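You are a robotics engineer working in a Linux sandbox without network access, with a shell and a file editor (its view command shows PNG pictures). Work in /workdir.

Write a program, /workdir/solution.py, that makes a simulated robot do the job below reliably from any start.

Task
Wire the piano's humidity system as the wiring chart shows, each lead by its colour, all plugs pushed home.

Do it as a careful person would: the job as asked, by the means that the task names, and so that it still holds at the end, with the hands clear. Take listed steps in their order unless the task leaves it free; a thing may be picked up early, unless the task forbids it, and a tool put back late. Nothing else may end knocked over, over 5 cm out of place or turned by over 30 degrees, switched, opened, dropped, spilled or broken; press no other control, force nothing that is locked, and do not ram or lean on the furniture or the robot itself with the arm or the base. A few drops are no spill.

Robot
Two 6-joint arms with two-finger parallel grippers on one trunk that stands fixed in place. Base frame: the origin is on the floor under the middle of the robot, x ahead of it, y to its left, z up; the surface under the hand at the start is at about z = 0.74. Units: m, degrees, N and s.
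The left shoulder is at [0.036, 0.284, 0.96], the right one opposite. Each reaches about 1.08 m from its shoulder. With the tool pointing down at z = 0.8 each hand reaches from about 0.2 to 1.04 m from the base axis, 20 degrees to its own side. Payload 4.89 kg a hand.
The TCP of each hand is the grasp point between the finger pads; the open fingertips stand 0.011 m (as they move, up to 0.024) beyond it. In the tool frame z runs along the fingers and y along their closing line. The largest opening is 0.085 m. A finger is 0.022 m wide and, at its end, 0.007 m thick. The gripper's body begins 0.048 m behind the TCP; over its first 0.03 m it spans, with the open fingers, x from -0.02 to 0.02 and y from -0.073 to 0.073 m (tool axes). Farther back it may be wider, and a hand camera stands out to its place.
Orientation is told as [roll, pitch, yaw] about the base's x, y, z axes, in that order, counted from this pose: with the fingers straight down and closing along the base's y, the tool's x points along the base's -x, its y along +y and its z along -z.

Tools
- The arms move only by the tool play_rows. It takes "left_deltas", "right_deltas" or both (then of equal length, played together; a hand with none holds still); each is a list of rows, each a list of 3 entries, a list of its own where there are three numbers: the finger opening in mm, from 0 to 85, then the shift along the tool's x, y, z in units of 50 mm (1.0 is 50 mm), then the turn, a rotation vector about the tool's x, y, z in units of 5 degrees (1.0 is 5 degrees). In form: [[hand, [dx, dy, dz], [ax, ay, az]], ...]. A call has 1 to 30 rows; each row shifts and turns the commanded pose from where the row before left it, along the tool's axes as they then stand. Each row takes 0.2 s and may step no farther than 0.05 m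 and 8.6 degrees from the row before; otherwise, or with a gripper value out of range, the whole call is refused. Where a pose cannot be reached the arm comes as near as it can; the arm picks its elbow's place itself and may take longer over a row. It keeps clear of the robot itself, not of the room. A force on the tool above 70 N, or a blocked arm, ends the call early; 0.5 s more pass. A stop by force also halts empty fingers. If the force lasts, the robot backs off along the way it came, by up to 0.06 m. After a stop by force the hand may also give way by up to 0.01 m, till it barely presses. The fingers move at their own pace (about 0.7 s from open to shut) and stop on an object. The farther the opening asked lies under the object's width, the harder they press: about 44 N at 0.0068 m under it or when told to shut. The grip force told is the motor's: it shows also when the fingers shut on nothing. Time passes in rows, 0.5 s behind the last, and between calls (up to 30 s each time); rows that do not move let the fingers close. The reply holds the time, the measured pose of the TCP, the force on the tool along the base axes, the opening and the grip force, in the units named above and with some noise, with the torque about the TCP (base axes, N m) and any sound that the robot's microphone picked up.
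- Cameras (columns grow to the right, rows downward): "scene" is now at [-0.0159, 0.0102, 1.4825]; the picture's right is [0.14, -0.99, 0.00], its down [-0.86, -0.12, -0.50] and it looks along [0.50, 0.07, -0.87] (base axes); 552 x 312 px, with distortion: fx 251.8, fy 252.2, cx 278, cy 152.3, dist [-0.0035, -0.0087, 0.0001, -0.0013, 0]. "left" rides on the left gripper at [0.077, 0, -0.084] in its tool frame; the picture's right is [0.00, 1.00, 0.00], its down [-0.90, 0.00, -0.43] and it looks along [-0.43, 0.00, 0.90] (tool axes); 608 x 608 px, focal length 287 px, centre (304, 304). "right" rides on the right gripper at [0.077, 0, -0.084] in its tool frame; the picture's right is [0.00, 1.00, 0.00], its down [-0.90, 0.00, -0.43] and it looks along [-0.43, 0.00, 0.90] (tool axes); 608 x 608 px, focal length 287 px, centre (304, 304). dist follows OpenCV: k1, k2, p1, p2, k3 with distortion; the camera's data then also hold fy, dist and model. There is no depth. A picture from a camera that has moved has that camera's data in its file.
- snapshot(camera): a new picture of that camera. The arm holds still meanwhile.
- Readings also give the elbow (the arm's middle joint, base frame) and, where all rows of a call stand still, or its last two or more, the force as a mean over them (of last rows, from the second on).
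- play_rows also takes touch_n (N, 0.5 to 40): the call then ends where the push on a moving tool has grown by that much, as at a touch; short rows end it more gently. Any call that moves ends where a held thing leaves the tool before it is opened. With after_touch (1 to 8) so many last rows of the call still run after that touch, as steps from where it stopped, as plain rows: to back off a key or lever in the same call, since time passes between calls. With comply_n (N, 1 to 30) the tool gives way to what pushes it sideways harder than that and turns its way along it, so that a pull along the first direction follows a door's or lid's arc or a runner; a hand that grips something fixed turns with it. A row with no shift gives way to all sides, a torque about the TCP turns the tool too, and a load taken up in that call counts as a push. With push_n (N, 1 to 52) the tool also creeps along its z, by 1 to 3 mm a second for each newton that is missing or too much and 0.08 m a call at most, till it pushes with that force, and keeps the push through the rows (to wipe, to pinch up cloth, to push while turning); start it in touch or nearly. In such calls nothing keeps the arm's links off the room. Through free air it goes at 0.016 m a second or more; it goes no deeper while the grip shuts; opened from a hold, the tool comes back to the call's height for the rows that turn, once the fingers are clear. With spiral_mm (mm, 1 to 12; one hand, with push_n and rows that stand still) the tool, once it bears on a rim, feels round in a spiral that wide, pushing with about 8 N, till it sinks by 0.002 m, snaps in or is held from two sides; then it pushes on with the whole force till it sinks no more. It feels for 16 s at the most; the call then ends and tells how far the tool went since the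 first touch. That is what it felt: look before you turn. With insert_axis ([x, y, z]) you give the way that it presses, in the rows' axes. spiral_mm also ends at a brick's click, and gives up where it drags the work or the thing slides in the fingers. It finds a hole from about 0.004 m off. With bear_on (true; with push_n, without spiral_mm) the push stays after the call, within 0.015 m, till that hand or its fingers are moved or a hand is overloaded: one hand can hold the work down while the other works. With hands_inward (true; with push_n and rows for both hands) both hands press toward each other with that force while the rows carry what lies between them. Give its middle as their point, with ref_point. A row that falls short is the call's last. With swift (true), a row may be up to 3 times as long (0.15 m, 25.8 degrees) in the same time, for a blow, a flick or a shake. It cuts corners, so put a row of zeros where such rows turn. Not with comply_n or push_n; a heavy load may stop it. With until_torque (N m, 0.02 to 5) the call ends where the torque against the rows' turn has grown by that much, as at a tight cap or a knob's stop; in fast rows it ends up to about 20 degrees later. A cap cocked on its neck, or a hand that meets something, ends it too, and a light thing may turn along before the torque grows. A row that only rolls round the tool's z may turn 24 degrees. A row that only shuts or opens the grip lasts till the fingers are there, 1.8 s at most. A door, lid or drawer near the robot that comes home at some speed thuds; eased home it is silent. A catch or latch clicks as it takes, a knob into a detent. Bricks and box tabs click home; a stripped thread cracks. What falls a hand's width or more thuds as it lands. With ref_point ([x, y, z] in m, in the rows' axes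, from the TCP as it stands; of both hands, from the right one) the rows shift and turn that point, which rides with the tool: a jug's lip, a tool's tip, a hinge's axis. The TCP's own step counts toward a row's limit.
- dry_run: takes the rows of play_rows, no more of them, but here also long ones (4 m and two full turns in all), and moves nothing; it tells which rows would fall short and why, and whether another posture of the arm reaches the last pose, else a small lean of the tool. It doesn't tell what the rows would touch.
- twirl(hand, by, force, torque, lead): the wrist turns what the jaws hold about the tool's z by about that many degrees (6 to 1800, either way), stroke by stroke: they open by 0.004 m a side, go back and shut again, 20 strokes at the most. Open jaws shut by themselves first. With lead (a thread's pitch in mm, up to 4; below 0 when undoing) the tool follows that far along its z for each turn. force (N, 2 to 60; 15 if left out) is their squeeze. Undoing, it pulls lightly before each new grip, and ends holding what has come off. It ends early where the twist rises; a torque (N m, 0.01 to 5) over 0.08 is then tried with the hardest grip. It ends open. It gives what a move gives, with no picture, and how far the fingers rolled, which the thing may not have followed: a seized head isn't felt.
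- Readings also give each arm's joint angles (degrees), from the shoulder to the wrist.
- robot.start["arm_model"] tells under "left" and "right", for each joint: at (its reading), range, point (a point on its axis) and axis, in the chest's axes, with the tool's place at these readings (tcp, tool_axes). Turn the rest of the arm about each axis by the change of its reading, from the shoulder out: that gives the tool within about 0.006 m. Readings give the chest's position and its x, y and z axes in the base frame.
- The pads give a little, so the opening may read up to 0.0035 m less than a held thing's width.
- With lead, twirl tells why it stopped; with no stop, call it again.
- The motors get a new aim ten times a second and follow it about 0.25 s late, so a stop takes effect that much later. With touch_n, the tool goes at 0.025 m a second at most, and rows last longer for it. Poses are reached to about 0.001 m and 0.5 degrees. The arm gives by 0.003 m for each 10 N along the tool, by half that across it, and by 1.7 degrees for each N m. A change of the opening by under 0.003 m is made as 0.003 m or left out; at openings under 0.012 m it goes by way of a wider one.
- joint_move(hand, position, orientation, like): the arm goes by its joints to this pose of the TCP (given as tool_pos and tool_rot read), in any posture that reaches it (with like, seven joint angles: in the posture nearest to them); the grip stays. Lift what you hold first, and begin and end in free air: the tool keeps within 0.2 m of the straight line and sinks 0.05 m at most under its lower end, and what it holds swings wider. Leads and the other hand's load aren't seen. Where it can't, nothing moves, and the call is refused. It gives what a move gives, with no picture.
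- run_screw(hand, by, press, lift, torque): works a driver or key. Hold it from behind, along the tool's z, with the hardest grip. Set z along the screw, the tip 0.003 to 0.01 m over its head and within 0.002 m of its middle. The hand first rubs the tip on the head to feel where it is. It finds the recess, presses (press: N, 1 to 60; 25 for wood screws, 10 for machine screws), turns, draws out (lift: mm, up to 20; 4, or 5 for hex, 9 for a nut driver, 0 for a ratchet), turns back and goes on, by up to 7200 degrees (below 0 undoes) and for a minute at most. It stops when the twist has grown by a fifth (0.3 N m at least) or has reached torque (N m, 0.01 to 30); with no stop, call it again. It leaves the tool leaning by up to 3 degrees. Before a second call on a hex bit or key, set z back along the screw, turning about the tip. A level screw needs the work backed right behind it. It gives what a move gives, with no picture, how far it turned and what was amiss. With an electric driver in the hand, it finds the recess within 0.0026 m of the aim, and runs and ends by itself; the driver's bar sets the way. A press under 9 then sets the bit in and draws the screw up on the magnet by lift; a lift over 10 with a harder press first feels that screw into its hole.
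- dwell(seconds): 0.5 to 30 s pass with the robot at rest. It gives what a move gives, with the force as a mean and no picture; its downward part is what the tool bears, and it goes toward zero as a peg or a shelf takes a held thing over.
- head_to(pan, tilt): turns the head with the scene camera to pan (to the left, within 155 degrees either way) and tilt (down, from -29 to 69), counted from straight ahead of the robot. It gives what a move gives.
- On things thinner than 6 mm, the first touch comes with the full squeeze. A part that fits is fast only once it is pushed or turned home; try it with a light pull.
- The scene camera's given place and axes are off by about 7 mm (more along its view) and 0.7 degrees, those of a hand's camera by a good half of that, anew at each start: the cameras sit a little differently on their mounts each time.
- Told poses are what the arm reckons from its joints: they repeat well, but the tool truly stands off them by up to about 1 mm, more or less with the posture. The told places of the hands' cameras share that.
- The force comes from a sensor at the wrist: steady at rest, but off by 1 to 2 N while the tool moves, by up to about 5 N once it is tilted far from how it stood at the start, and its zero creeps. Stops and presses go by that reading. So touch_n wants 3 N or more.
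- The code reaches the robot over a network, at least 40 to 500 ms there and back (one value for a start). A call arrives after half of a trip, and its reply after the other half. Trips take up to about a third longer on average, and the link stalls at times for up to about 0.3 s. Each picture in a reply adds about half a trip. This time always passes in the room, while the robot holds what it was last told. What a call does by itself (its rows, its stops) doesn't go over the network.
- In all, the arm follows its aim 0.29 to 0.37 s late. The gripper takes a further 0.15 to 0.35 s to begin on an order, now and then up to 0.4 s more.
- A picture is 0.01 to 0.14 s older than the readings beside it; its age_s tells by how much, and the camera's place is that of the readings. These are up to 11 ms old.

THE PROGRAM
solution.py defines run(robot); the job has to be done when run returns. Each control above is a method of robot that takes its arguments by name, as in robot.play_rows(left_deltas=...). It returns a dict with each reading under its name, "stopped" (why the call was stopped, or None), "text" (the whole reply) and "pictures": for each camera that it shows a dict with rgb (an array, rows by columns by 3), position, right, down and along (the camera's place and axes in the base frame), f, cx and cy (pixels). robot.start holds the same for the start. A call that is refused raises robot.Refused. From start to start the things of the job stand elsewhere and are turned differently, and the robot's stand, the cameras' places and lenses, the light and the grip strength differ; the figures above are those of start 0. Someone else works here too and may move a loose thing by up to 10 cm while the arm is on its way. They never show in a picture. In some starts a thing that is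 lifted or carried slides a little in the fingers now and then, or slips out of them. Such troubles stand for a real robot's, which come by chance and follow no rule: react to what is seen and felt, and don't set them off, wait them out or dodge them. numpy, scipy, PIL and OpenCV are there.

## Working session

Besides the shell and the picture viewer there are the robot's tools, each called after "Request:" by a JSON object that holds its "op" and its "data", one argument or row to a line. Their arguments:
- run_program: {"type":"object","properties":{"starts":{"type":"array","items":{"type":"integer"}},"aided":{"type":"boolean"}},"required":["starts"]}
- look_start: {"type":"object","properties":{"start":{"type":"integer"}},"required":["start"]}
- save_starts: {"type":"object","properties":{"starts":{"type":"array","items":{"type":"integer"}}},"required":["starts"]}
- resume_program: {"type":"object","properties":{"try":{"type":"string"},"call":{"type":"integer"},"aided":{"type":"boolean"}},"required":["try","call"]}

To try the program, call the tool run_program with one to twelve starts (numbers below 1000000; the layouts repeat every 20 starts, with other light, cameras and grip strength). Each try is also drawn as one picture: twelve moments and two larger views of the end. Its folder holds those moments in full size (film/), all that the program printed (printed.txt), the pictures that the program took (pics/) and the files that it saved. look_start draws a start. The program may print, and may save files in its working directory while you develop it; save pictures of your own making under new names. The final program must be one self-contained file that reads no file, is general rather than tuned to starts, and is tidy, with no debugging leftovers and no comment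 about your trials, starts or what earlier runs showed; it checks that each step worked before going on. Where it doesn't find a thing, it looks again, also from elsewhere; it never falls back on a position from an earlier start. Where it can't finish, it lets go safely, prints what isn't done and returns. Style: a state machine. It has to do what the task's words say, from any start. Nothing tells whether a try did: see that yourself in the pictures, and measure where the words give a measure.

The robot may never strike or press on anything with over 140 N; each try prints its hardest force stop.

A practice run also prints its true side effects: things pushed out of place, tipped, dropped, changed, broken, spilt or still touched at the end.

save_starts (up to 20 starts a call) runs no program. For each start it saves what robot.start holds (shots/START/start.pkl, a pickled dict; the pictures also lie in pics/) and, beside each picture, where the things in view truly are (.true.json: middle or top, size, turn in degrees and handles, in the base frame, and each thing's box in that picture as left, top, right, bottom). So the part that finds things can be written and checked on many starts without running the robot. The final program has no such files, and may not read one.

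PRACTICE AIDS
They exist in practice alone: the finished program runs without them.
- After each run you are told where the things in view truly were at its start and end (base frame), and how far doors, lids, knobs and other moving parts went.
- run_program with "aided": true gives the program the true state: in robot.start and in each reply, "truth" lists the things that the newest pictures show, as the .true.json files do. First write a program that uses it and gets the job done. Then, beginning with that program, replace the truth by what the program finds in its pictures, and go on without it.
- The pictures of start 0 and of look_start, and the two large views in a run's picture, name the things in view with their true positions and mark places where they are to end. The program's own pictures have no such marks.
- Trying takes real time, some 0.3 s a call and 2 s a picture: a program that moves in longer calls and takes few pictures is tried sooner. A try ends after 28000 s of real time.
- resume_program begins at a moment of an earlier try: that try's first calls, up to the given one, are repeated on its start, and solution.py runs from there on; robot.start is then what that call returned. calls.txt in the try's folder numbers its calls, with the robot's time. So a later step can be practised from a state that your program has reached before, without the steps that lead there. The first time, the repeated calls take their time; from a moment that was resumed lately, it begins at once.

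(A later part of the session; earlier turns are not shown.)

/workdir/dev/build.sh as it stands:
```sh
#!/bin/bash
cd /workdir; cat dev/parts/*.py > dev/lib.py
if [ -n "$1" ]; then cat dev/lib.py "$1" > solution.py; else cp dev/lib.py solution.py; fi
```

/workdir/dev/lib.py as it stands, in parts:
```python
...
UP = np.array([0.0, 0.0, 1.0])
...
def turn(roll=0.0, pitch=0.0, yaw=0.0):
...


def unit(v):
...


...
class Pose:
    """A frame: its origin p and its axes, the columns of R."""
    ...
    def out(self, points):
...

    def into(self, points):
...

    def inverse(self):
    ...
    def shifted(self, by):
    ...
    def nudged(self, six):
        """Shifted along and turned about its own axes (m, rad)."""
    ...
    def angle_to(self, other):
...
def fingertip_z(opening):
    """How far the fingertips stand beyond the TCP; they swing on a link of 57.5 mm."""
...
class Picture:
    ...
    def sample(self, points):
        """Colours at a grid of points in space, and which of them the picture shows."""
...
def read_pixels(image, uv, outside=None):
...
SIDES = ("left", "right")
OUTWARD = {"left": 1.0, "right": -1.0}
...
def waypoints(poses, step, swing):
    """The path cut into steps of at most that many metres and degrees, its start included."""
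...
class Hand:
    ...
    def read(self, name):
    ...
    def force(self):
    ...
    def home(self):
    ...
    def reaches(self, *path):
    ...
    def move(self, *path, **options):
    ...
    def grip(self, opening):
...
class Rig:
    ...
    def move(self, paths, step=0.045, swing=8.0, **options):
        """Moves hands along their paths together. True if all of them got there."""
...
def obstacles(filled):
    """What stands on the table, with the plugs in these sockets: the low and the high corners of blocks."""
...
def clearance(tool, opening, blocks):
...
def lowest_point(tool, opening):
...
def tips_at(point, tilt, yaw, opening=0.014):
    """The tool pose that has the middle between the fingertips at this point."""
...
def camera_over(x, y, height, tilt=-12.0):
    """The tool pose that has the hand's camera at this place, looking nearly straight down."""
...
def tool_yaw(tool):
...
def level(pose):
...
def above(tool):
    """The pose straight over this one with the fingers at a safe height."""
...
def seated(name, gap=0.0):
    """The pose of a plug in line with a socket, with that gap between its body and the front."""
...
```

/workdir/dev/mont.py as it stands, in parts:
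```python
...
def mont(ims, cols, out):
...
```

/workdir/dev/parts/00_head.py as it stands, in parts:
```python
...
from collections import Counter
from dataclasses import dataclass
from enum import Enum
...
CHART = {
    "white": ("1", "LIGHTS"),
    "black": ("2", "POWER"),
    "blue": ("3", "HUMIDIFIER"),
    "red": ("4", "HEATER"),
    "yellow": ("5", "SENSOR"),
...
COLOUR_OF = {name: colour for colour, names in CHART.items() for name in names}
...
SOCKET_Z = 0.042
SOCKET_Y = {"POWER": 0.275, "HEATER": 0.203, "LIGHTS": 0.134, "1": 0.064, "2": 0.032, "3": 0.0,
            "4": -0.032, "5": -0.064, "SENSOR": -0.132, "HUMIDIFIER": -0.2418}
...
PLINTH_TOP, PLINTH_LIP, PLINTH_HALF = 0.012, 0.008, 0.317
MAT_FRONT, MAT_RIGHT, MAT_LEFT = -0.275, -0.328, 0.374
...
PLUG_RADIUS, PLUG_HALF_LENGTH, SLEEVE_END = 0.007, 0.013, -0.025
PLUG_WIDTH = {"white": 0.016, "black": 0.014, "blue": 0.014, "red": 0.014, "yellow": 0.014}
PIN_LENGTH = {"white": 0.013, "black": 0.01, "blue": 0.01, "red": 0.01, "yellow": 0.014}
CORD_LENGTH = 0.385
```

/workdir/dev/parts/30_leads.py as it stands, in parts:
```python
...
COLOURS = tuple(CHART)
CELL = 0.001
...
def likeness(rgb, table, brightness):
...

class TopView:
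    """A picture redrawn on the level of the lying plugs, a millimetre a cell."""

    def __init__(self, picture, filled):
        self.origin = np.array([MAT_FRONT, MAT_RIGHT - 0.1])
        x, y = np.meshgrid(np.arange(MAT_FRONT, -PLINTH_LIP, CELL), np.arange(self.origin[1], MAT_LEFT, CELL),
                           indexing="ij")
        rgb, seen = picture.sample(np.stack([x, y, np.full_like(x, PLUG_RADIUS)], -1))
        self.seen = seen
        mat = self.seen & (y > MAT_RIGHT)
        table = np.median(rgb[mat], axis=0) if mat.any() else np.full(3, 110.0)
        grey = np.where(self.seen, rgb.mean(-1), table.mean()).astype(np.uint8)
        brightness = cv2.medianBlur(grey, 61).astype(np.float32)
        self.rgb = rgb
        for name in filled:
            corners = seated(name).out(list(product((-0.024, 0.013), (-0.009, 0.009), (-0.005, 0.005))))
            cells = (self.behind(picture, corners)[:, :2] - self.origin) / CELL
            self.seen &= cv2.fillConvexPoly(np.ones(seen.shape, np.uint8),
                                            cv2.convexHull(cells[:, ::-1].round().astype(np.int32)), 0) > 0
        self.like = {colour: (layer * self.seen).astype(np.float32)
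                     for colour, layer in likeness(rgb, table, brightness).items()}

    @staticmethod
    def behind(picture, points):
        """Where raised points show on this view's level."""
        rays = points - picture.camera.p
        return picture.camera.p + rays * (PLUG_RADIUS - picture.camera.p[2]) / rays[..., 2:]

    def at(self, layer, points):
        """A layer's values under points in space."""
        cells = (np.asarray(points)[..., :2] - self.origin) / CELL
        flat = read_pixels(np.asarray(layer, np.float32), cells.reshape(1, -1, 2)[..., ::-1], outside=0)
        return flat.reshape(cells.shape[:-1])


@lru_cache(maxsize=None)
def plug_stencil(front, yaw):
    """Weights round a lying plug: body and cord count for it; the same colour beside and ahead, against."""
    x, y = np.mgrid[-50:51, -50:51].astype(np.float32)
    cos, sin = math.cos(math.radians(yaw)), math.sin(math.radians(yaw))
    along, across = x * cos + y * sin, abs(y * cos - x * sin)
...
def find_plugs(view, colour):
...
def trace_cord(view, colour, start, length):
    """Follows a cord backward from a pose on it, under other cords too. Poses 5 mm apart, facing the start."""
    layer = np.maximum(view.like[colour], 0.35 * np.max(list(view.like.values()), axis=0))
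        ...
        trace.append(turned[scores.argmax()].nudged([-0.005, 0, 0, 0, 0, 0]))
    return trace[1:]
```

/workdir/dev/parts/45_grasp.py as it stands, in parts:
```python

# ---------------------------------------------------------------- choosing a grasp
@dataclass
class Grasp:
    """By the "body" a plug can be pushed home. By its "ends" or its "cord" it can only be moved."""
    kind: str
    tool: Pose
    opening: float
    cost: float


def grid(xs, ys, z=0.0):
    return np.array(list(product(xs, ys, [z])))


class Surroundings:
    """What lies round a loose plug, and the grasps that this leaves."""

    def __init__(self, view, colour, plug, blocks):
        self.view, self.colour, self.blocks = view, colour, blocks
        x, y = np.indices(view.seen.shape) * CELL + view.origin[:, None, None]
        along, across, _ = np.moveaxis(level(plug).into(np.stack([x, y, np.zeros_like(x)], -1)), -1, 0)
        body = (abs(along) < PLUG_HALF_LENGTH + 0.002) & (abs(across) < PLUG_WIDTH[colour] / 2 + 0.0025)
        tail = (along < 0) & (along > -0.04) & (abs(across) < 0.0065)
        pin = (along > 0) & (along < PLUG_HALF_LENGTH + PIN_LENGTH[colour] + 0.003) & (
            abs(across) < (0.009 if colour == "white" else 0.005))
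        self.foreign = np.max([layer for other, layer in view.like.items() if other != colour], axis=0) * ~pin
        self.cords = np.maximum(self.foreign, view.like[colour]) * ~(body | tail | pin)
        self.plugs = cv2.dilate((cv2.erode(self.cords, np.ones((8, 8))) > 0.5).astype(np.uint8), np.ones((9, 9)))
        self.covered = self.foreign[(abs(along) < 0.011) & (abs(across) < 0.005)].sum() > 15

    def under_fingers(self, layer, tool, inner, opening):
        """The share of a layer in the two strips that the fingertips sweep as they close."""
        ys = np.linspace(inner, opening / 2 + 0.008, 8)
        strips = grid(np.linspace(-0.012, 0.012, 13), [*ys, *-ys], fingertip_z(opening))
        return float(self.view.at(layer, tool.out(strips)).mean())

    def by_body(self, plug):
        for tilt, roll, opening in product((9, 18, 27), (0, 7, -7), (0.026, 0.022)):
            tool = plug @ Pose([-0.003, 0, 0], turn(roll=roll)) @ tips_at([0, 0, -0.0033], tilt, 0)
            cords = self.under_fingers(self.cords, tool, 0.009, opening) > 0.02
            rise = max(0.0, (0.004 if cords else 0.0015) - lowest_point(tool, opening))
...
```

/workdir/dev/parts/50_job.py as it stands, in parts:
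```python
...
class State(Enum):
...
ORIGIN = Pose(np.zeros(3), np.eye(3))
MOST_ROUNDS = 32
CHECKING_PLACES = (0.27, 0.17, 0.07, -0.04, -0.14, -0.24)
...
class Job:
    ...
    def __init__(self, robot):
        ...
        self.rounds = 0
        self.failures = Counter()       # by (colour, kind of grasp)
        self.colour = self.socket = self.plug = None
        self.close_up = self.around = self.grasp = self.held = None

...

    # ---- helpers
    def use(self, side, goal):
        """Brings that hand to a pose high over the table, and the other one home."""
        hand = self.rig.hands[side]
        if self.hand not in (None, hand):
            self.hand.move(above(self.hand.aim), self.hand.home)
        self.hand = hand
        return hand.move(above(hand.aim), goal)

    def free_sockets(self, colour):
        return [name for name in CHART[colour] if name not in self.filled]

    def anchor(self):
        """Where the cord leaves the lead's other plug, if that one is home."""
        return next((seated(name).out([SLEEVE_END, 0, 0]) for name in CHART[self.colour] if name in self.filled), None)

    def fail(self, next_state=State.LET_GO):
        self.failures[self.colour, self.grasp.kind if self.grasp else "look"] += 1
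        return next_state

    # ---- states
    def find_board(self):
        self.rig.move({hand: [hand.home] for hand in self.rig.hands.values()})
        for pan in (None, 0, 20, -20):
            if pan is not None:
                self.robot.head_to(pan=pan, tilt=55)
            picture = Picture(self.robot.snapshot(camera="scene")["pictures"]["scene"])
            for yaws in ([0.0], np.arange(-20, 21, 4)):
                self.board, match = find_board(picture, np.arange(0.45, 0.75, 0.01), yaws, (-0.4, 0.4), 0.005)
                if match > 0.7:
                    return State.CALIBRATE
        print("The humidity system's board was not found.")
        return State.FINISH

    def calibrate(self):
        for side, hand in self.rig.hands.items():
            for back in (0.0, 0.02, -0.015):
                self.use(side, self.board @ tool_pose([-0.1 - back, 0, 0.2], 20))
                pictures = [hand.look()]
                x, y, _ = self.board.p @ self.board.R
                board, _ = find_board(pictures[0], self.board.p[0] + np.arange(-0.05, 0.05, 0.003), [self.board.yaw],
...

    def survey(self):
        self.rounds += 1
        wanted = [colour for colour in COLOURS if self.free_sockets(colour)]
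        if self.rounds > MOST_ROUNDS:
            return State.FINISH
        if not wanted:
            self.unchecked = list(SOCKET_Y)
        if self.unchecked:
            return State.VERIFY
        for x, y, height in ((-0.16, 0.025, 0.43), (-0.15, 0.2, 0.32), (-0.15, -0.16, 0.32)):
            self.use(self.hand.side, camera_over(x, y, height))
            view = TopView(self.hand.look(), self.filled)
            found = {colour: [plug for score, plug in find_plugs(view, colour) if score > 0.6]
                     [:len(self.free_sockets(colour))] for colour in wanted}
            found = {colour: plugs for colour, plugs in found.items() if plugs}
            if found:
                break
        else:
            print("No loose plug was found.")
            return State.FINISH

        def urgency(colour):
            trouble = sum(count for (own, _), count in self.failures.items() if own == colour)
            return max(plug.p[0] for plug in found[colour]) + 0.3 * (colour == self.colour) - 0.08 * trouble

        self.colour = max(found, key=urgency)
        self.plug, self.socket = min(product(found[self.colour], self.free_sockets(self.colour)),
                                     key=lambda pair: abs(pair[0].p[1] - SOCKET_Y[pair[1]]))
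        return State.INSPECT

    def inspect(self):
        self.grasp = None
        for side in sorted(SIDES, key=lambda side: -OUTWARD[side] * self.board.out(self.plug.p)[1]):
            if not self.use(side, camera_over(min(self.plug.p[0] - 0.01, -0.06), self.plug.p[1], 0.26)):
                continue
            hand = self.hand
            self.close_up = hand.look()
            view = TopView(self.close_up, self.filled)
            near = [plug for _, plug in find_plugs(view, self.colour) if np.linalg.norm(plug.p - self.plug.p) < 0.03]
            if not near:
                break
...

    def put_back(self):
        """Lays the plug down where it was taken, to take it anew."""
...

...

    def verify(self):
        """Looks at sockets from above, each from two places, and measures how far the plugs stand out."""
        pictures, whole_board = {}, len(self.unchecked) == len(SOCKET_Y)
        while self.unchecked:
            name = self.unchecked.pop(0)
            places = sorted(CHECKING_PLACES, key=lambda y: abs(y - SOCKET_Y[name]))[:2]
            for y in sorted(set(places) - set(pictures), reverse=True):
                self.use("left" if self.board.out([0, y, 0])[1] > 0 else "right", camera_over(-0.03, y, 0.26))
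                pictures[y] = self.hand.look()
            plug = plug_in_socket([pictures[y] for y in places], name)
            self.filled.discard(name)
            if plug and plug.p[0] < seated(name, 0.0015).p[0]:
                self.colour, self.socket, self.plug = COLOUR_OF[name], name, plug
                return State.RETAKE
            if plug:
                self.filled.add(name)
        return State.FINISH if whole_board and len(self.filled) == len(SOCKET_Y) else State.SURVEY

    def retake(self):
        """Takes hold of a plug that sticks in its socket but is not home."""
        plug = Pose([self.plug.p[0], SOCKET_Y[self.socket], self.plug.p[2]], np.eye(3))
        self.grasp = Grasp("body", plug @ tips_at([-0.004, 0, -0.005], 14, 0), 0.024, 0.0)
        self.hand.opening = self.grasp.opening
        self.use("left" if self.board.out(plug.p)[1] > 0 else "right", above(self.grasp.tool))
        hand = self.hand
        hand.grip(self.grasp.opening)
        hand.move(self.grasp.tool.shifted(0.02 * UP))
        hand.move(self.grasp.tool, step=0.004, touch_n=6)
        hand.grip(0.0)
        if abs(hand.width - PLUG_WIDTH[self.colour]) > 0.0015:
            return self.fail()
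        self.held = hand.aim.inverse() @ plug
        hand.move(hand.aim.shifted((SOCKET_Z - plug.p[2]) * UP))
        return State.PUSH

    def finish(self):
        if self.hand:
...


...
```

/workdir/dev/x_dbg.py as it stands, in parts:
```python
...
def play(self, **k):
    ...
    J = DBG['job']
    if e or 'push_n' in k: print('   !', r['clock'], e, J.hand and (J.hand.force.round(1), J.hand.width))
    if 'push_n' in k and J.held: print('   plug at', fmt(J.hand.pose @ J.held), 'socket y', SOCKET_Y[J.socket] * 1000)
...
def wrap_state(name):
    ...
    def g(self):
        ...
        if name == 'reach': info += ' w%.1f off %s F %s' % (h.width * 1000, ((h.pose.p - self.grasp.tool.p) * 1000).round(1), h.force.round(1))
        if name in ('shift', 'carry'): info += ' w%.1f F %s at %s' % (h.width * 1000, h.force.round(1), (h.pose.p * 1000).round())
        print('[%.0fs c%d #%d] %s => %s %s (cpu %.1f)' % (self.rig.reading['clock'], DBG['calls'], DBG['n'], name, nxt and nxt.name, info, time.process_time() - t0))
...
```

View /workdir/v/m.png

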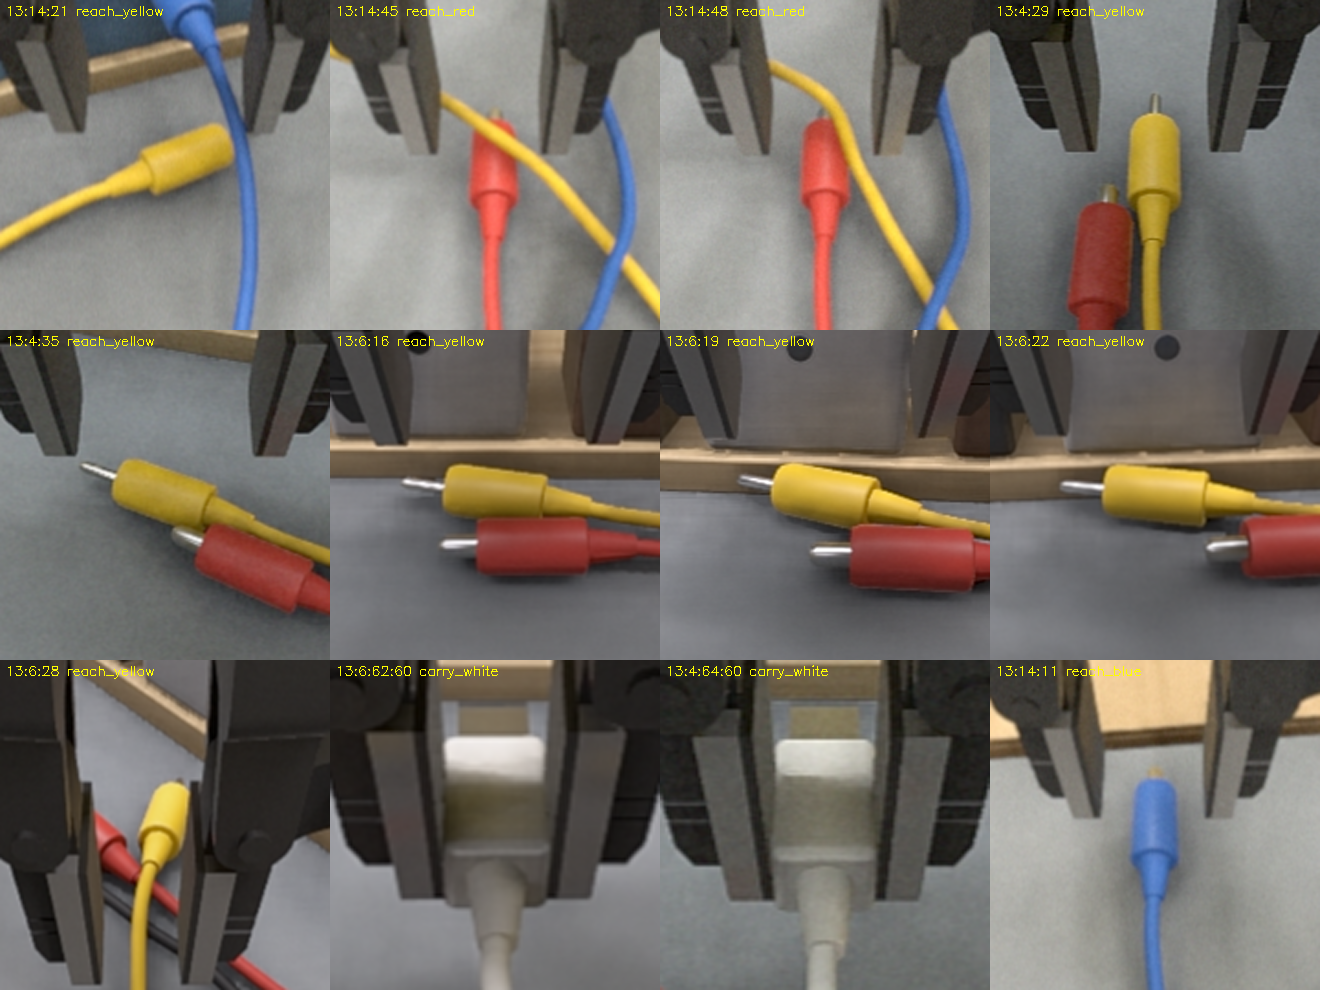

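```bash
cd /workdir; python - <<'EOF'
def sub(f,a,b):
    s=open(f).read(); assert s.count(a)==1,(f,a,s.count(a)); open(f,'w').write(s.replace(a,b))
L='dev/parts/30_leads.py'
s=open(L).read()
a=s.index('class TopView:'); b=s.index('@lru_cache(maxsize=None)\ndef plug_stencil')
s=s[:a]+'''class TopView:
    """A picture redrawn on the level of the lying plugs, a millimetre a cell, without the seated plugs."""

    def __init__(self, picture, filled):
        self.eye = picture.camera.p
        self.origin = np.array([MAT_FRONT - 0.02, MAT_RIGHT - 0.1])
        x, y = np.meshgrid(np.arange(self.origin[0], -PLINTH_LIP, CELL), np.arange(self.origin[1], MAT_LEFT, CELL),
                           indexing="ij")
        self.points = np.stack([x, y, np.full_like(x, PLUG_RADIUS)], -1)
        rgb, self.seen = picture.sample(self.points)
        self.seen &= (x > MAT_FRONT) | (y < MAT_LEFT)
        mat = self.seen & (x > MAT_FRONT) & (y > MAT_RIGHT)
        table = np.median(rgb[mat], axis=0) if mat.any() else np.full(3, 110.0)
        grey = np.where(self.seen, rgb.mean(-1), table.mean()).astype(np.uint8)
        brightness = cv2.medianBlur(grey, 61).astype(np.float32)
        for name in filled:
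            corners = seated(name).out(list(product((-0.024, 0.013), (-0.009, 0.009), (-0.005, 0.005))))
            cells = (self.behind(corners)[:, :2] - self.origin) / CELL
            outline = cv2.convexHull(cells[:, ::-1].round().astype(np.int32))
            self.seen &= cv2.fillConvexPoly(np.ones(x.shape, np.uint8), outline, 0) > 0
        self.like = {colour: (layer * self.seen).astype(np.float32)
                     for colour, layer in likeness(rgb, table, brightness).items()}

    def behind(self, points):
        """Where raised points show on this view's level."""
        rays = points - self.eye
        return self.eye + rays * (PLUG_RADIUS - self.eye[2]) / rays[..., 2:]

    def at(self, layer, points):
        """A layer's values under points in space."""
        cells = (np.asarray(points)[..., :2] - self.origin) / CELL
        flat = read_pixels(np.asarray(layer, np.float32), cells.reshape(1, -1, 2)[..., ::-1], outside=0)
        return flat.reshape(cells.shape[:-1])

    def zone(self, plug, *strips):
        """The cells in strips along a plug's axis, each given by its back, its front and half its width."""
        along, across, _ = np.moveaxis(level(plug).into(self.points), -1, 0)
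        return np.any([(along > back) & (along < front) & (abs(across) < half) for back, front, half in strips], axis=0)


'''+s[b:]
s=s.replace('''        self.origin = np.array([MAT_FRONT - 0.02, MAT_RIGHT - 0.1])''','''        self.origin = np.array([MAT_FRONT, MAT_RIGHT - 0.1])''').replace('''        self.seen &= (x > MAT_FRONT) | (y < MAT_LEFT)
        mat = self.seen & (x > MAT_FRONT) & (y > MAT_RIGHT)''','''        mat = self.seen & (y > MAT_RIGHT)''')
s=s.replace('''    return trace[1:]
''','''    return [pose for pose in trace[1:] if view.at(view.like[colour], pose.p) > 0.5]


def cord_end(view, name):
    """Where the cord from the plug in this socket is last seen, as the pose of a plug lying there."""
    start = Pose(view.behind(seated(name).out([SLEEVE_END, 0, 0])), np.eye(3))
    trace = trace_cord(view, COLOUR_OF[name], start, CORD_LENGTH)
    return trace[-1] @ Pose([SLEEVE_END, 0, 0], turn(yaw=180)) if len(trace) > 30 else None
''')
s=s.replace('''    """Follows a cord backward from a pose on it, under other cords too. Poses 5 mm apart, facing the start."""''','''    """Follows a cord backward from a pose on it, under other cords too. Poses where it shows, facing the start."""''')
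open(L,'w').write(s)

open('dev/parts/45_grasp.py','w').write('''

# ---------------------------------------------------------------- choosing a grasp
@dataclass
class Grasp:
    """By the "body" a plug can be pushed home. By its "ends" or its "cord" it can only be moved."""
    kind: str
    tool: Pose
    opening: float
    floor: float    # the fingers stay this high over the table
    cost: float = 0.0

    def __post_init__(self):
        self.tool = self.tool.shifted(max(0.0, self.floor - lowest_point(self.tool, self.opening)) * UP)


def grid(xs, ys, z=0.0):
    return np.array(list(product(xs, ys, [z])))


def footprint(colour, margin):
    """A lying plug's body, sleeve and pin as strips along its axis."""
    half = PLUG_HALF_LENGTH
    return [(back - margin, front + margin, width / 2 + margin) for back, front, width in (
        (-half, half, PLUG_WIDTH[colour]), (SLEEVE_END, 0.0, 0.008),
        (0.0, half + PIN_LENGTH[colour], 0.013 if colour == "white" else 0.004))]


class Surroundings:
    """What lies round a loose plug, and the grasps that this leaves."""

    def __init__(self, view, colour, plug, blocks):
        self.view, self.colour, self.plug, self.blocks = view, colour, plug, blocks
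        body, sleeve, pin = footprint(colour, 0.002)
        self.foreign = np.max([layer for other, layer in view.like.items() if other != colour], axis=0)
        self.foreign *= ~view.zone(plug, pin) | view.zone(plug, body)
        self.cords = np.maximum(self.foreign, view.like[colour])
        self.cords *= ~view.zone(plug, body, sleeve, pin, (-0.04, 0.0, 0.006))
        self.plugs = np.zeros_like(view.seen)
        for other in COLOURS:
            for score, pose in find_plugs(view, other):
                if score > 0.6 and np.linalg.norm(pose.p - plug.p) > (0.03 if other == colour else 0.008):
                    self.plugs |= view.zone(pose, *footprint(other, 0.001))
        self.covered = self.foreign[view.zone(plug, (-0.018, 0.012, 0.005))].sum() > 15

    def under_fingers(self, layer, tool, inner, opening):
        """The share of a layer in the two strips that the fingertips sweep as they close."""
        ys = np.linspace(inner, opening / 2 + 0.008, 8)
        strips = grid(np.linspace(-0.012, 0.012, 13), [*ys, *-ys], fingertip_z(opening))
        return float(self.view.at(layer, tool.out(strips)).mean())

    def by_body(self):
        for tilt, roll, back, opening in product((9, 18, 27), (0, 7, -7), (0.003, 0.007), (0.026, 0.022)):
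            tool = self.plug @ Pose([-back, 0, 0], turn(roll=roll)) @ tips_at([0, 0, -0.0033], tilt, 0)
            cords = self.under_fingers(self.cords, tool, 0.009, opening) > 0.02
            grasp = Grasp("body", tool, opening, 0.004 if cords else 0.0015)
            rise = grasp.tool.p[2] - tool.p[2]
            if rise < 0.003 and self.under_fingers(self.plugs, tool, 0.008, opening) < 0.005:
                grasp.cost = (0.05 * (tilt - 9) + 0.08 * abs(roll) + 100 * (0.023 - opening + back) + 200 * rise
                              + 2.2 * cords)
                yield grasp

    def by_ends(self):
        for across, skew, tilt, shift in product((90, -90), (0, 12, -12, 24, -24), (12, 22, 32, 0, -12),
                                                 (0, 0.005, -0.005)):
            tool = self.plug @ tips_at([0, 0, 0], tilt, across + skew, 0.026).nudged([shift, 0, -0.003, 0, 0, 0])
            if self.under_fingers(self.plugs, tool, 0.012, 0.04) < 0.005:
                cost = 2 + 0.03 * abs(skew) + 0.02 * abs(tilt - 12) + 80 * abs(shift) + 0.002 * abs(tool_yaw(tool))
                yield Grasp("ends", tool, 0.04, 0.002, cost)

    def by_cord(self):
        trace = trace_cord(self.view, self.colour, level(self.plug).nudged([SLEEVE_END, 0, 0, 0, 0, 0]), 0.17)
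        for spot, about, skew, tilt in product(trace[2::2], (0, 180), (0, 25, -25), (5, 20)):
            tool = tips_at(spot.p, tilt, spot.yaw + about + skew, 0.005)
            tool = tool.shifted(-lowest_point(tool, 0.005) * UP)
            crowd = self.under_fingers(self.foreign, tool, 0.002, 0.018)
            if self.under_fingers(self.plugs, tool, 0.002, 0.018) < 0.005:
                cost = 3.7 + 12 * np.linalg.norm(spot.p - self.plug.p) + 15 * crowd + 0.015 * (abs(skew) + tilt)
                yield Grasp("cord", tool, 0.018, 0.0, cost)

    def grasps(self, kinds, dislike):
        """The grasps of these kinds that keep clear of all that stands, best first."""
        makers = {"body": self.by_body, "ends": self.by_ends, "cord": self.by_cord}
        options = [grasp for kind in kinds for grasp in makers[kind]() if abs(tool_yaw(grasp.tool)) < 165]
        options.sort(key=lambda grasp: grasp.cost + dislike(grasp.kind) + 5 * (self.covered and grasp.kind != "cord"))
        return (grasp for grasp in options if clearance(grasp.tool, grasp.opening, self.blocks) > 0.002)

    def free_spots(self, plug, grasp, anchor, nearest_x):
        """Where to lay the plug so that it can be taken by its body, best first."""
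        plug, options = level(plug), []
        room = grid(np.linspace(-0.026, 0.03, 15), np.linspace(-0.024, 0.024, 17))
        busy = (self.cords + 3 * self.plugs + 0.1 * ~self.view.seen).astype(np.float32)
        yaw = plug.yaw + np.clip(np.clip(plug.yaw, -95, 95) - plug.yaw, -45, 45)
        for x, y, _ in grid(np.arange(-0.085, nearest_x, -0.01), plug.p[1] + np.arange(-0.12, 0.121, 0.01)):
            spot = Pose([x, y, PLUG_RADIUS], turn(yaw=yaw))
            way = spot.p - plug.p
            backward = -way @ plug.R[:, 0]
            if not MAT_RIGHT + 0.035 < y < MAT_LEFT - 0.04 or not 0.03 < np.linalg.norm(way) < 0.16:
                continue
            if anchor is not None and np.linalg.norm(spot.p - anchor) > max(0.33, np.linalg.norm(plug.p - anchor)):
                continue
            pushed = grasp.kind == "cord" and backward < 0.035
            options.append((10 * self.view.at(busy, spot.out(room)).mean() + 6 * np.linalg.norm(way)
                            + 4 * abs(backward) + 3 * pushed, spot))
        return [spot for _, spot in sorted(options, key=lambda option: option[0])]
''')

J='dev/parts/50_job.py'
s=open(J).read()
a=s.index('    # ---- helpers'); b=s.index('    # ---- states')
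s=s[:a]+'''    # ---- helpers
    def use(self, side, goal):
        """Brings that hand to a pose high over the table, and the other one home."""
        hand = self.rig.hands[side]
        if self.hand not in (None, hand):
            self.hand.move(above(self.hand.aim), self.hand.home)
        self.hand = hand
        return hand.move(above(hand.aim), goal)

    def sides_for(self, point):
        """Both sides, the nearer one first."""
        return sorted(SIDES, key=lambda side: -OUTWARD[side] * self.board.out(point)[1])

    def free_sockets(self, colour):
        return [name for name in CHART[colour] if name not in self.filled]

    def anchor(self):
        """Where the cord leaves the lead's other plug, if that one is home."""
        return next((seated(name).out([SLEEVE_END, 0, 0]) for name in CHART[self.colour] if name in self.filled), None)

    def gap(self):
        """Between the held plug's body and the board's front."""
        return -(self.hand.pose @ self.held).p[0] - PLUG_HALF_LENGTH

    def trouble(self, colour):
        return sum(self.tries[colour].values())

    def dislike(self, kind):
        """Grows with each try of a kind of grasp, and varies, so that the next try is a different one."""
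        return self.tries[self.colour][kind] * self.dice.uniform(1.2, 2.4)

    def fail(self, next_state=State.LET_GO):
        self.tries[self.colour][self.grasp.kind if self.grasp else "look"] += 1
        return next_state

    def loose_plugs(self, view, colour):
        """What looks like a loose plug of this colour, less what has proved to be none."""
        found = [plug for score, plug in find_plugs(view, colour)
                 if score - 0.15 * sum(np.linalg.norm(plug.p - place) < 0.02 for place in self.misses) > 0.6]
        return found[:len(self.free_sockets(colour))]

'''+s[b:]
s=s.replace('''        self.failures = Counter()       # by (colour, kind of grasp)
''','''        self.tries = {colour: Counter() for colour in COLOURS}  # by kind of grasp, since the lead's last plug
        self.misses = []                # places where a close look found no plug to take
        self.dice = np.random.default_rng(0)
''').replace('MOST_ROUNDS = 32','MOST_ROUNDS = 50\nSURVEY_PLACES = ((-0.16, 0.025, 0.43), (-0.15, 0.2, 0.3), (-0.15, -0.16, 0.3), (-0.22, 0.02, 0.27))')
a=s.index('    def survey(self):'); b=s.index('    def put_back(self):')
s=s[:a]+'''    def survey(self):
        """Looks over the table and picks the next plug: those near the board first, a lead at a time."""
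        self.rounds += 1
        wanted = [colour for colour in COLOURS if self.free_sockets(colour)]
        if self.rounds > MOST_ROUNDS:
            return State.FINISH
        if not wanted:
            self.unchecked = list(SOCKET_Y)
        if self.unchecked:
            return State.VERIFY
        views = []
        for place in SURVEY_PLACES:
            self.use(self.sides_for(place)[0] if views else self.hand.side, camera_over(*place))
            views.append(TopView(self.hand.look(), self.filled))
            found = {colour: plugs for colour in wanted if (plugs := self.loose_plugs(views[-1], colour))}
            if found:
                break
        else:
            found = {COLOUR_OF[name]: [end] for name in self.filled
                     if COLOUR_OF[name] in wanted and (end := cord_end(views[0], name))}
            self.misses.clear()
        if not found:
            self.unchecked = [name for colour in wanted for name in CHART[colour]]
            self.rounds += 10
            return State.VERIFY
        self.colour = max(found, key=lambda colour: max(plug.p[0] for plug in found[colour])
                          + 0.3 * (colour == self.colour) - 0.08 * self.trouble(colour))
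        self.plug, self.socket = min(product(found[self.colour], self.free_sockets(self.colour)),
                                     key=lambda pair: abs(pair[0].p[1] - SOCKET_Y[pair[1]]))
        return State.INSPECT

    def inspect(self):
        """Takes a close look at the plug and chooses a grasp. One that is too hidden is drawn out by its cord."""
        self.grasp, seen_at = None, self.plug.p
        for side in self.sides_for(seen_at):
            if not self.use(side, camera_over(min(seen_at[0] - 0.01, -0.06), seen_at[1], 0.26)):
                continue
            self.close_up = self.hand.look()
            view, fit = TopView(self.close_up, self.filled), 0.0
            near = [plug for _, plug in find_plugs(view, self.colour) if np.linalg.norm(plug.p - seen_at) < 0.03]
            if near:
                self.plug, fit = fit_plug([self.close_up], self.colour, near[0], (0.004, 0.004, 0.0005, 1, 8))
            if fit < 0.55 and not self.tries[self.colour]["look"]:
                break
            self.around = Surroundings(view, self.colour, self.plug, obstacles(self.filled))
            options = self.around.grasps(("cord",) if fit < 0.55 else ("body", "ends", "cord"), self.dislike)
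            self.grasp = next(filter(self.in_reach, islice(options, 40)), None)
            if self.grasp:
                return State.REACH
        self.misses.append(seen_at)
        return self.fail(State.SURVEY)

    def in_reach(self, grasp):
        path = [above(grasp.tool), grasp.tool]
        if grasp.kind == "body":
            at_socket = seated(self.socket) @ self.plug.inverse() @ grasp.tool
            path += [above(grasp.tool), above(at_socket), at_socket]
        return self.hand.reaches(*path)

    def reach(self):
        """Looks once more from just above the plug, goes down and grips."""
        hand, grasp = self.hand, self.grasp
        hand.opening = grasp.opening
        if not hand.move(above(grasp.tool), grasp.tool.shifted(0.022 * UP)):
            return self.fail()
        picture = hand.look()
        if grasp.kind != "cord":
            plug, fit = fit_plug([self.close_up, picture], self.colour, self.plug, (0.003, 0.003, 0.004, 8, 5))
            grasp = replace(grasp, tool=plug @ self.plug.inverse() @ grasp.tool)
            if fit < 0.5 or clearance(grasp.tool, grasp.opening, self.around.blocks) < 0.0005:
                return self.fail()
            self.plug, self.grasp = plug, grasp
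        hand.move(grasp.tool.shifted(0.012 * UP), grasp.tool, step=0.004, swing=2.0, touch_n=6)
        if np.linalg.norm(hand.pose.p - grasp.tool.p) > 0.003:
            return self.fail()
        hand.grip(0.0)
        width, play = {"body": (PLUG_WIDTH[self.colour], 0.0012), "ends": (2 * PLUG_HALF_LENGTH, 0.003),
                       "cord": (0.0035, 0.002)}[grasp.kind]
        if abs(hand.width - width) > play:
            return self.fail()
        return State.CARRY if grasp.kind == "body" else State.SHIFT

    def shift(self):
        """Moves a plug that can't be taken by its body to a place where it can."""
        hand, start, by_cord = self.hand, self.hand.aim, self.grasp.kind == "cord"
        lift = (0.008 if by_cord else 0.022) * UP
        nearest_x = max(MAT_FRONT + 0.04, 0.33 - self.board.p[0])
        for spot in self.around.free_spots(self.plug, self.grasp, self.anchor(), nearest_x)[:80:4]:
            goal = spot.shifted((self.plug.p[2] - PLUG_RADIUS + 0.002) * UP) @ level(self.plug).inverse() @ start
            path = [start.shifted(lift), goal.shifted(lift), goal]
            if all(clearance(pose, self.grasp.opening, self.around.blocks) > 0.0005
                   for pose in waypoints(path, 0.01, 5)) and hand.reaches(*path):
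                if not hand.move(*path, step=0.005, touch_n=8):
                    break
                self.tries[self.colour]["body"] *= 0.3
                self.tries[self.colour][self.grasp.kind] += 0.5
                self.misses.clear()
                return State.LET_GO
        return self.fail()

    def carry(self):
        """Brings the plug before its socket and looks how it sits in the fingers."""
        hand, tool = self.hand, self.hand.aim
        axis = unit(self.plug.R[:, 0] @ tool.R * (1, 0, 1))
        self.held = Pose(tool.into(self.plug.p) * (1, 0, 1), np.stack([axis, [0, 1, 0], np.cross(axis, [0, 1, 0])], 1))
        stage = seated(self.socket, 0.08) @ self.held.inverse()
        guard = {"step": 0.025} if self.anchor() is None else {"step": 0.02, "touch_n": 10}
        back = -0.01 * self.plug.R[:, 0]
        if not hand.move(tool.shifted(0.075 * UP + back), stage.shifted(0.04 * UP), stage, **guard):
            return self.fail(State.PUT_BACK)
        picture = hand.look()
        plug, fit = fit_plug([picture], self.colour, picture.tool @ self.held, (0.002, 0.0007, 0.002, 3, 1))
        if fit > 0.3:
            slid = self.held.inverse() @ picture.tool.inverse() @ plug
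            if np.linalg.norm(slid.p) > 0.0035 or slid.angle_to(ORIGIN) > 8:
                return self.fail(State.PUT_BACK)
            self.held = self.held @ slid
        return State.INSERT

    def insert(self):
        """Brings the pin to the mouth of its socket."""
        hand = self.hand
        if not hand.move(seated(self.socket, 0.028) @ self.held.inverse(), step=0.015):
            return self.fail(State.PUT_BACK)
        hole = find_socket(hand.look(), ORIGIN, self.socket)
        error = np.zeros(3) if hole is None else hole - (0, SOCKET_Y[self.socket], SOCKET_Z)
        mouth = seated(self.socket, PIN_LENGTH[self.colour] + 0.002).shifted(error)
        return State.PUSH if hand.move(mouth @ self.held.inverse(), step=0.006) else self.fail(State.PUT_BACK)

    def push(self):
        """Pushes straight on until the plug snaps home."""
        hand, pin = self.hand, PIN_LENGTH[self.colour]
        for way in (self.gap() + 0.004, 0.002, 0.002, 0.002):
            free = hand.move(hand.aim.shifted([way, 0, 0]), step=0.0015, touch_n=25)
            snapped = "snap" in self.rig.reading["text"]
            if snapped or not free or hand.force[0] < -28:
                break
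        gap = self.gap()
        hand.move(hand.pose)
        if snapped:
            self.filled.add(self.socket)
            self.tries[self.colour].clear()
            self.misses.clear()
            return State.LET_GO
        if gap > pin - 0.003:
            hand.move(hand.aim.shifted([-0.016, 0, 0]), step=0.005)
            return self.fail(State.PUT_BACK)
        self.unchecked.insert(0, self.socket)
        return self.fail()

'''+s[b:]
a=s.index('    def verify(self):'); b=s.index('    def finish(self):')
s=s[:a]+'''    def verify(self):
        """Looks at sockets from above, each from two places, and measures how far the plugs stand out."""
        pictures, whole_board = {}, len(self.unchecked) == len(SOCKET_Y)
        while self.unchecked:
            name = self.unchecked.pop(0)
            places = sorted(CHECKING_PLACES, key=lambda y: abs(y - SOCKET_Y[name]))[:2]
            for y in sorted(set(places) - set(pictures), reverse=True):
                self.use(self.sides_for([0, y, 0])[0], camera_over(-0.03, y, 0.26))
                pictures[y] = self.hand.look()
            plug = plug_in_socket([pictures[y] for y in places], name)
            self.filled.discard(name)
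            if plug and plug.p[0] < seated(name, 0.002).p[0]:
                self.colour, self.socket, self.plug = COLOUR_OF[name], name, plug
                return State.RETAKE
            if plug:
                self.filled.add(name)
        return State.FINISH if whole_board and len(self.filled) == len(SOCKET_Y) else State.SURVEY

    def retake(self):
        """Takes hold of a plug that sticks in its socket but is not home."""
        plug = Pose([self.plug.p[0], SOCKET_Y[self.socket], self.plug.p[2]], np.eye(3))
        self.grasp = Grasp("body", plug @ tips_at([-0.004, 0, -0.005], 14, 0), 0.024, 0.0)
        self.use(self.sides_for(plug.p)[0], above(self.grasp.tool))
        hand = self.hand
        hand.grip(self.grasp.opening)
        if hand.move(self.grasp.tool.shifted(0.02 * UP)) and hand.move(self.grasp.tool, step=0.004, touch_n=6):
            hand.grip(0.0)
            if abs(hand.width - PLUG_WIDTH[self.colour]) < 0.0015:
                self.held = hand.aim.inverse() @ plug
                hand.move(hand.aim.shifted((SOCKET_Z - plug.p[2]) * UP))
                return State.PUSH
        self.unchecked.insert(0, self.socket)
        return self.fail()

'''+s[b:]
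open(J,'w').write(s)
sub('dev/parts/00_head.py','from dataclasses import dataclass','from dataclasses import dataclass, replace')
f='/workdir/dev/x_dbg.py'; s=open(f).read()
s=s.replace("        if name in ('shift', 'carry'):","        if name == 'push': info += ' gap %.1f' % (self.gap() * 1000)\n        if name in ('shift', 'carry', 'push'):")
s=s.replace("    if e or 'push_n' in k: print","    if e and e != ['heard: snap']: print")
open(f,'w').write(s)
EOF
dev/build.sh dev/x_dbg.py; python -V; cat > dev/t12.py <<'EOF'
from sh import *
import time
# planner on saved inspect pictures
outs=[]
for a in sys.argv[1:]:
    p=get(*a.split(':')); d=p.d; c=d['colour']; t0=time.process_time()
    view=TopView(p,d['filled']); near=[q for _,q in find_plugs(view,c) if np.linalg.norm(q.p-d['plug'][0])<0.03]
    P,q=fit_plug([p],c,near[0],(0.004,0.004,0.0005,1,8)) if near else (Pose(*d['plug']),0)
    S=Surroundings(view,c,P,obstacles(d['filled'])); g=next(S.grasps(("body","ends","cord"),lambda k:0),None)
    im=p.sample(view.points)[0]; im[S.plugs]=im[S.plugs]*0.6+np.array([100,0,100]); im[~view.seen]*=0.4; im=np.ascontiguousarray(np.clip(im,0,255).astype(np.uint8))
    cell=lambda X:((np.asarray(X)[...,:2]-view.origin)/CELL)[...,::-1].round().astype(np.int32)
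    if g:
        for s in (1,-1): cv2.polylines(im,[cell(g.tool.out([(x,s*y,fingertip_z(g.opening)) for x,y in ((-.011,g.opening/2),(.011,g.opening/2),(.011,g.opening/2+.0075),(-.011,g.opening/2+.0075))]))],True,(0,255,0),1)
        if g.kind!='body':
            anchor=next((seated(n).out([SLEEVE_END,0,0]) for n in CHART[c] if n in d['filled']),None)
            sp=S.free_spots(P,g,anchor,max(MAT_FRONT+.04,.33-d['board'][0][0]))
            if sp: cv2.arrowedLine(im,*map(tuple,cell(sp[0].out([(-.02,0,0),(.02,0,0)]))),(0,255,255),1)
    cy=cell(P.p)[0]; im=np.pad(im,((0,0),(150,150),(0,0)))[:,cy:cy+300][::-1,::-1]; im=np.ascontiguousarray(im)
    cv2.putText(im,'%s %s %s %.1f cov%d'%(a,c,g and g.kind,g.cost if g else 0,S.covered),(3,260),0,0.45,(255,255,0),1); outs.append(im)
    print(a,round(time.process_time()-t0,1),end='; ')
mont(outs,4,'/workdir/v/m.png')
EOF
cd dev; python t12.py 13:14:20 13:14:44 13:14:47 13:4:28 13:4:34 13:6:15 13:6:18 13:6:21 13:6:27 13:14:15 12:4:64 12:0:53 13:14:53 12:4:51 12:4:28 12:3:38 2>&1 | tail -5
```

```text
Python 3.13.15
13:14:20 1.0; 13:14:44 1.4; 13:14:47 1.1; 13:4:28 1.3; 13:4:34 1.6; 13:6:15 1.3; 13:6:18 1.5; 13:6:21 1.3; 13:6:27 1.3; 13:14:15 1.4; 12:4:64 1.7; 12:0:53 1.3; 13:14:53 1.2; 12:4:51 1.7; 12:4:28 1.3; 12:3:38 1.2; 
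```

View /workdir/v/m.png

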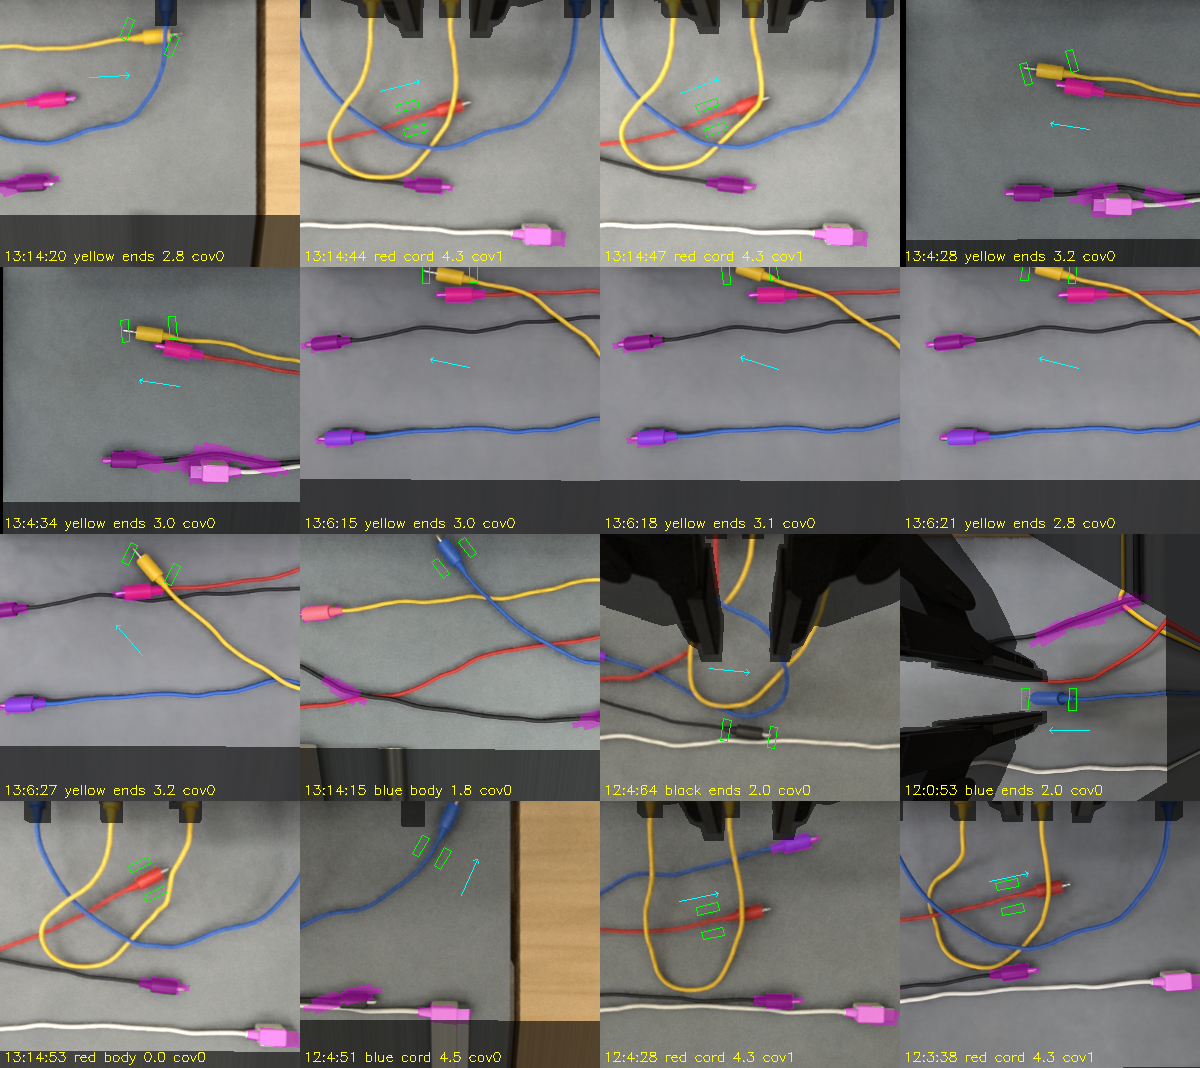

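```bash
cd /workdir; python - <<'EOF'
def sub(f,a,b):
    s=open(f).read(); assert s.count(a)==1,(f,a,s.count(a)); open(f,'w').write(s.replace(a,b))
G='dev/parts/45_grasp.py'
sub(G,'''                cost = 2 + 0.03 * abs(skew) + 0.02 * abs(tilt - 12) + 80 * abs(shift) + 0.002 * abs(tool_yaw(tool))
''','''                cost = (2 + 0.05 * abs(skew) + 0.02 * abs(tilt - 12) + 220 * abs(shift) + 0.002 * abs(tool_yaw(tool))
                        + 5 * self.under_fingers(self.foreign, tool, 0.012, 0.04))
''')
sub(G,'footprint(other, 0.001)','footprint(other, 0.002)')
EOF
dev/build.sh dev/x_dbg.py; python -c "import solution"
```

```text
(no output)
```

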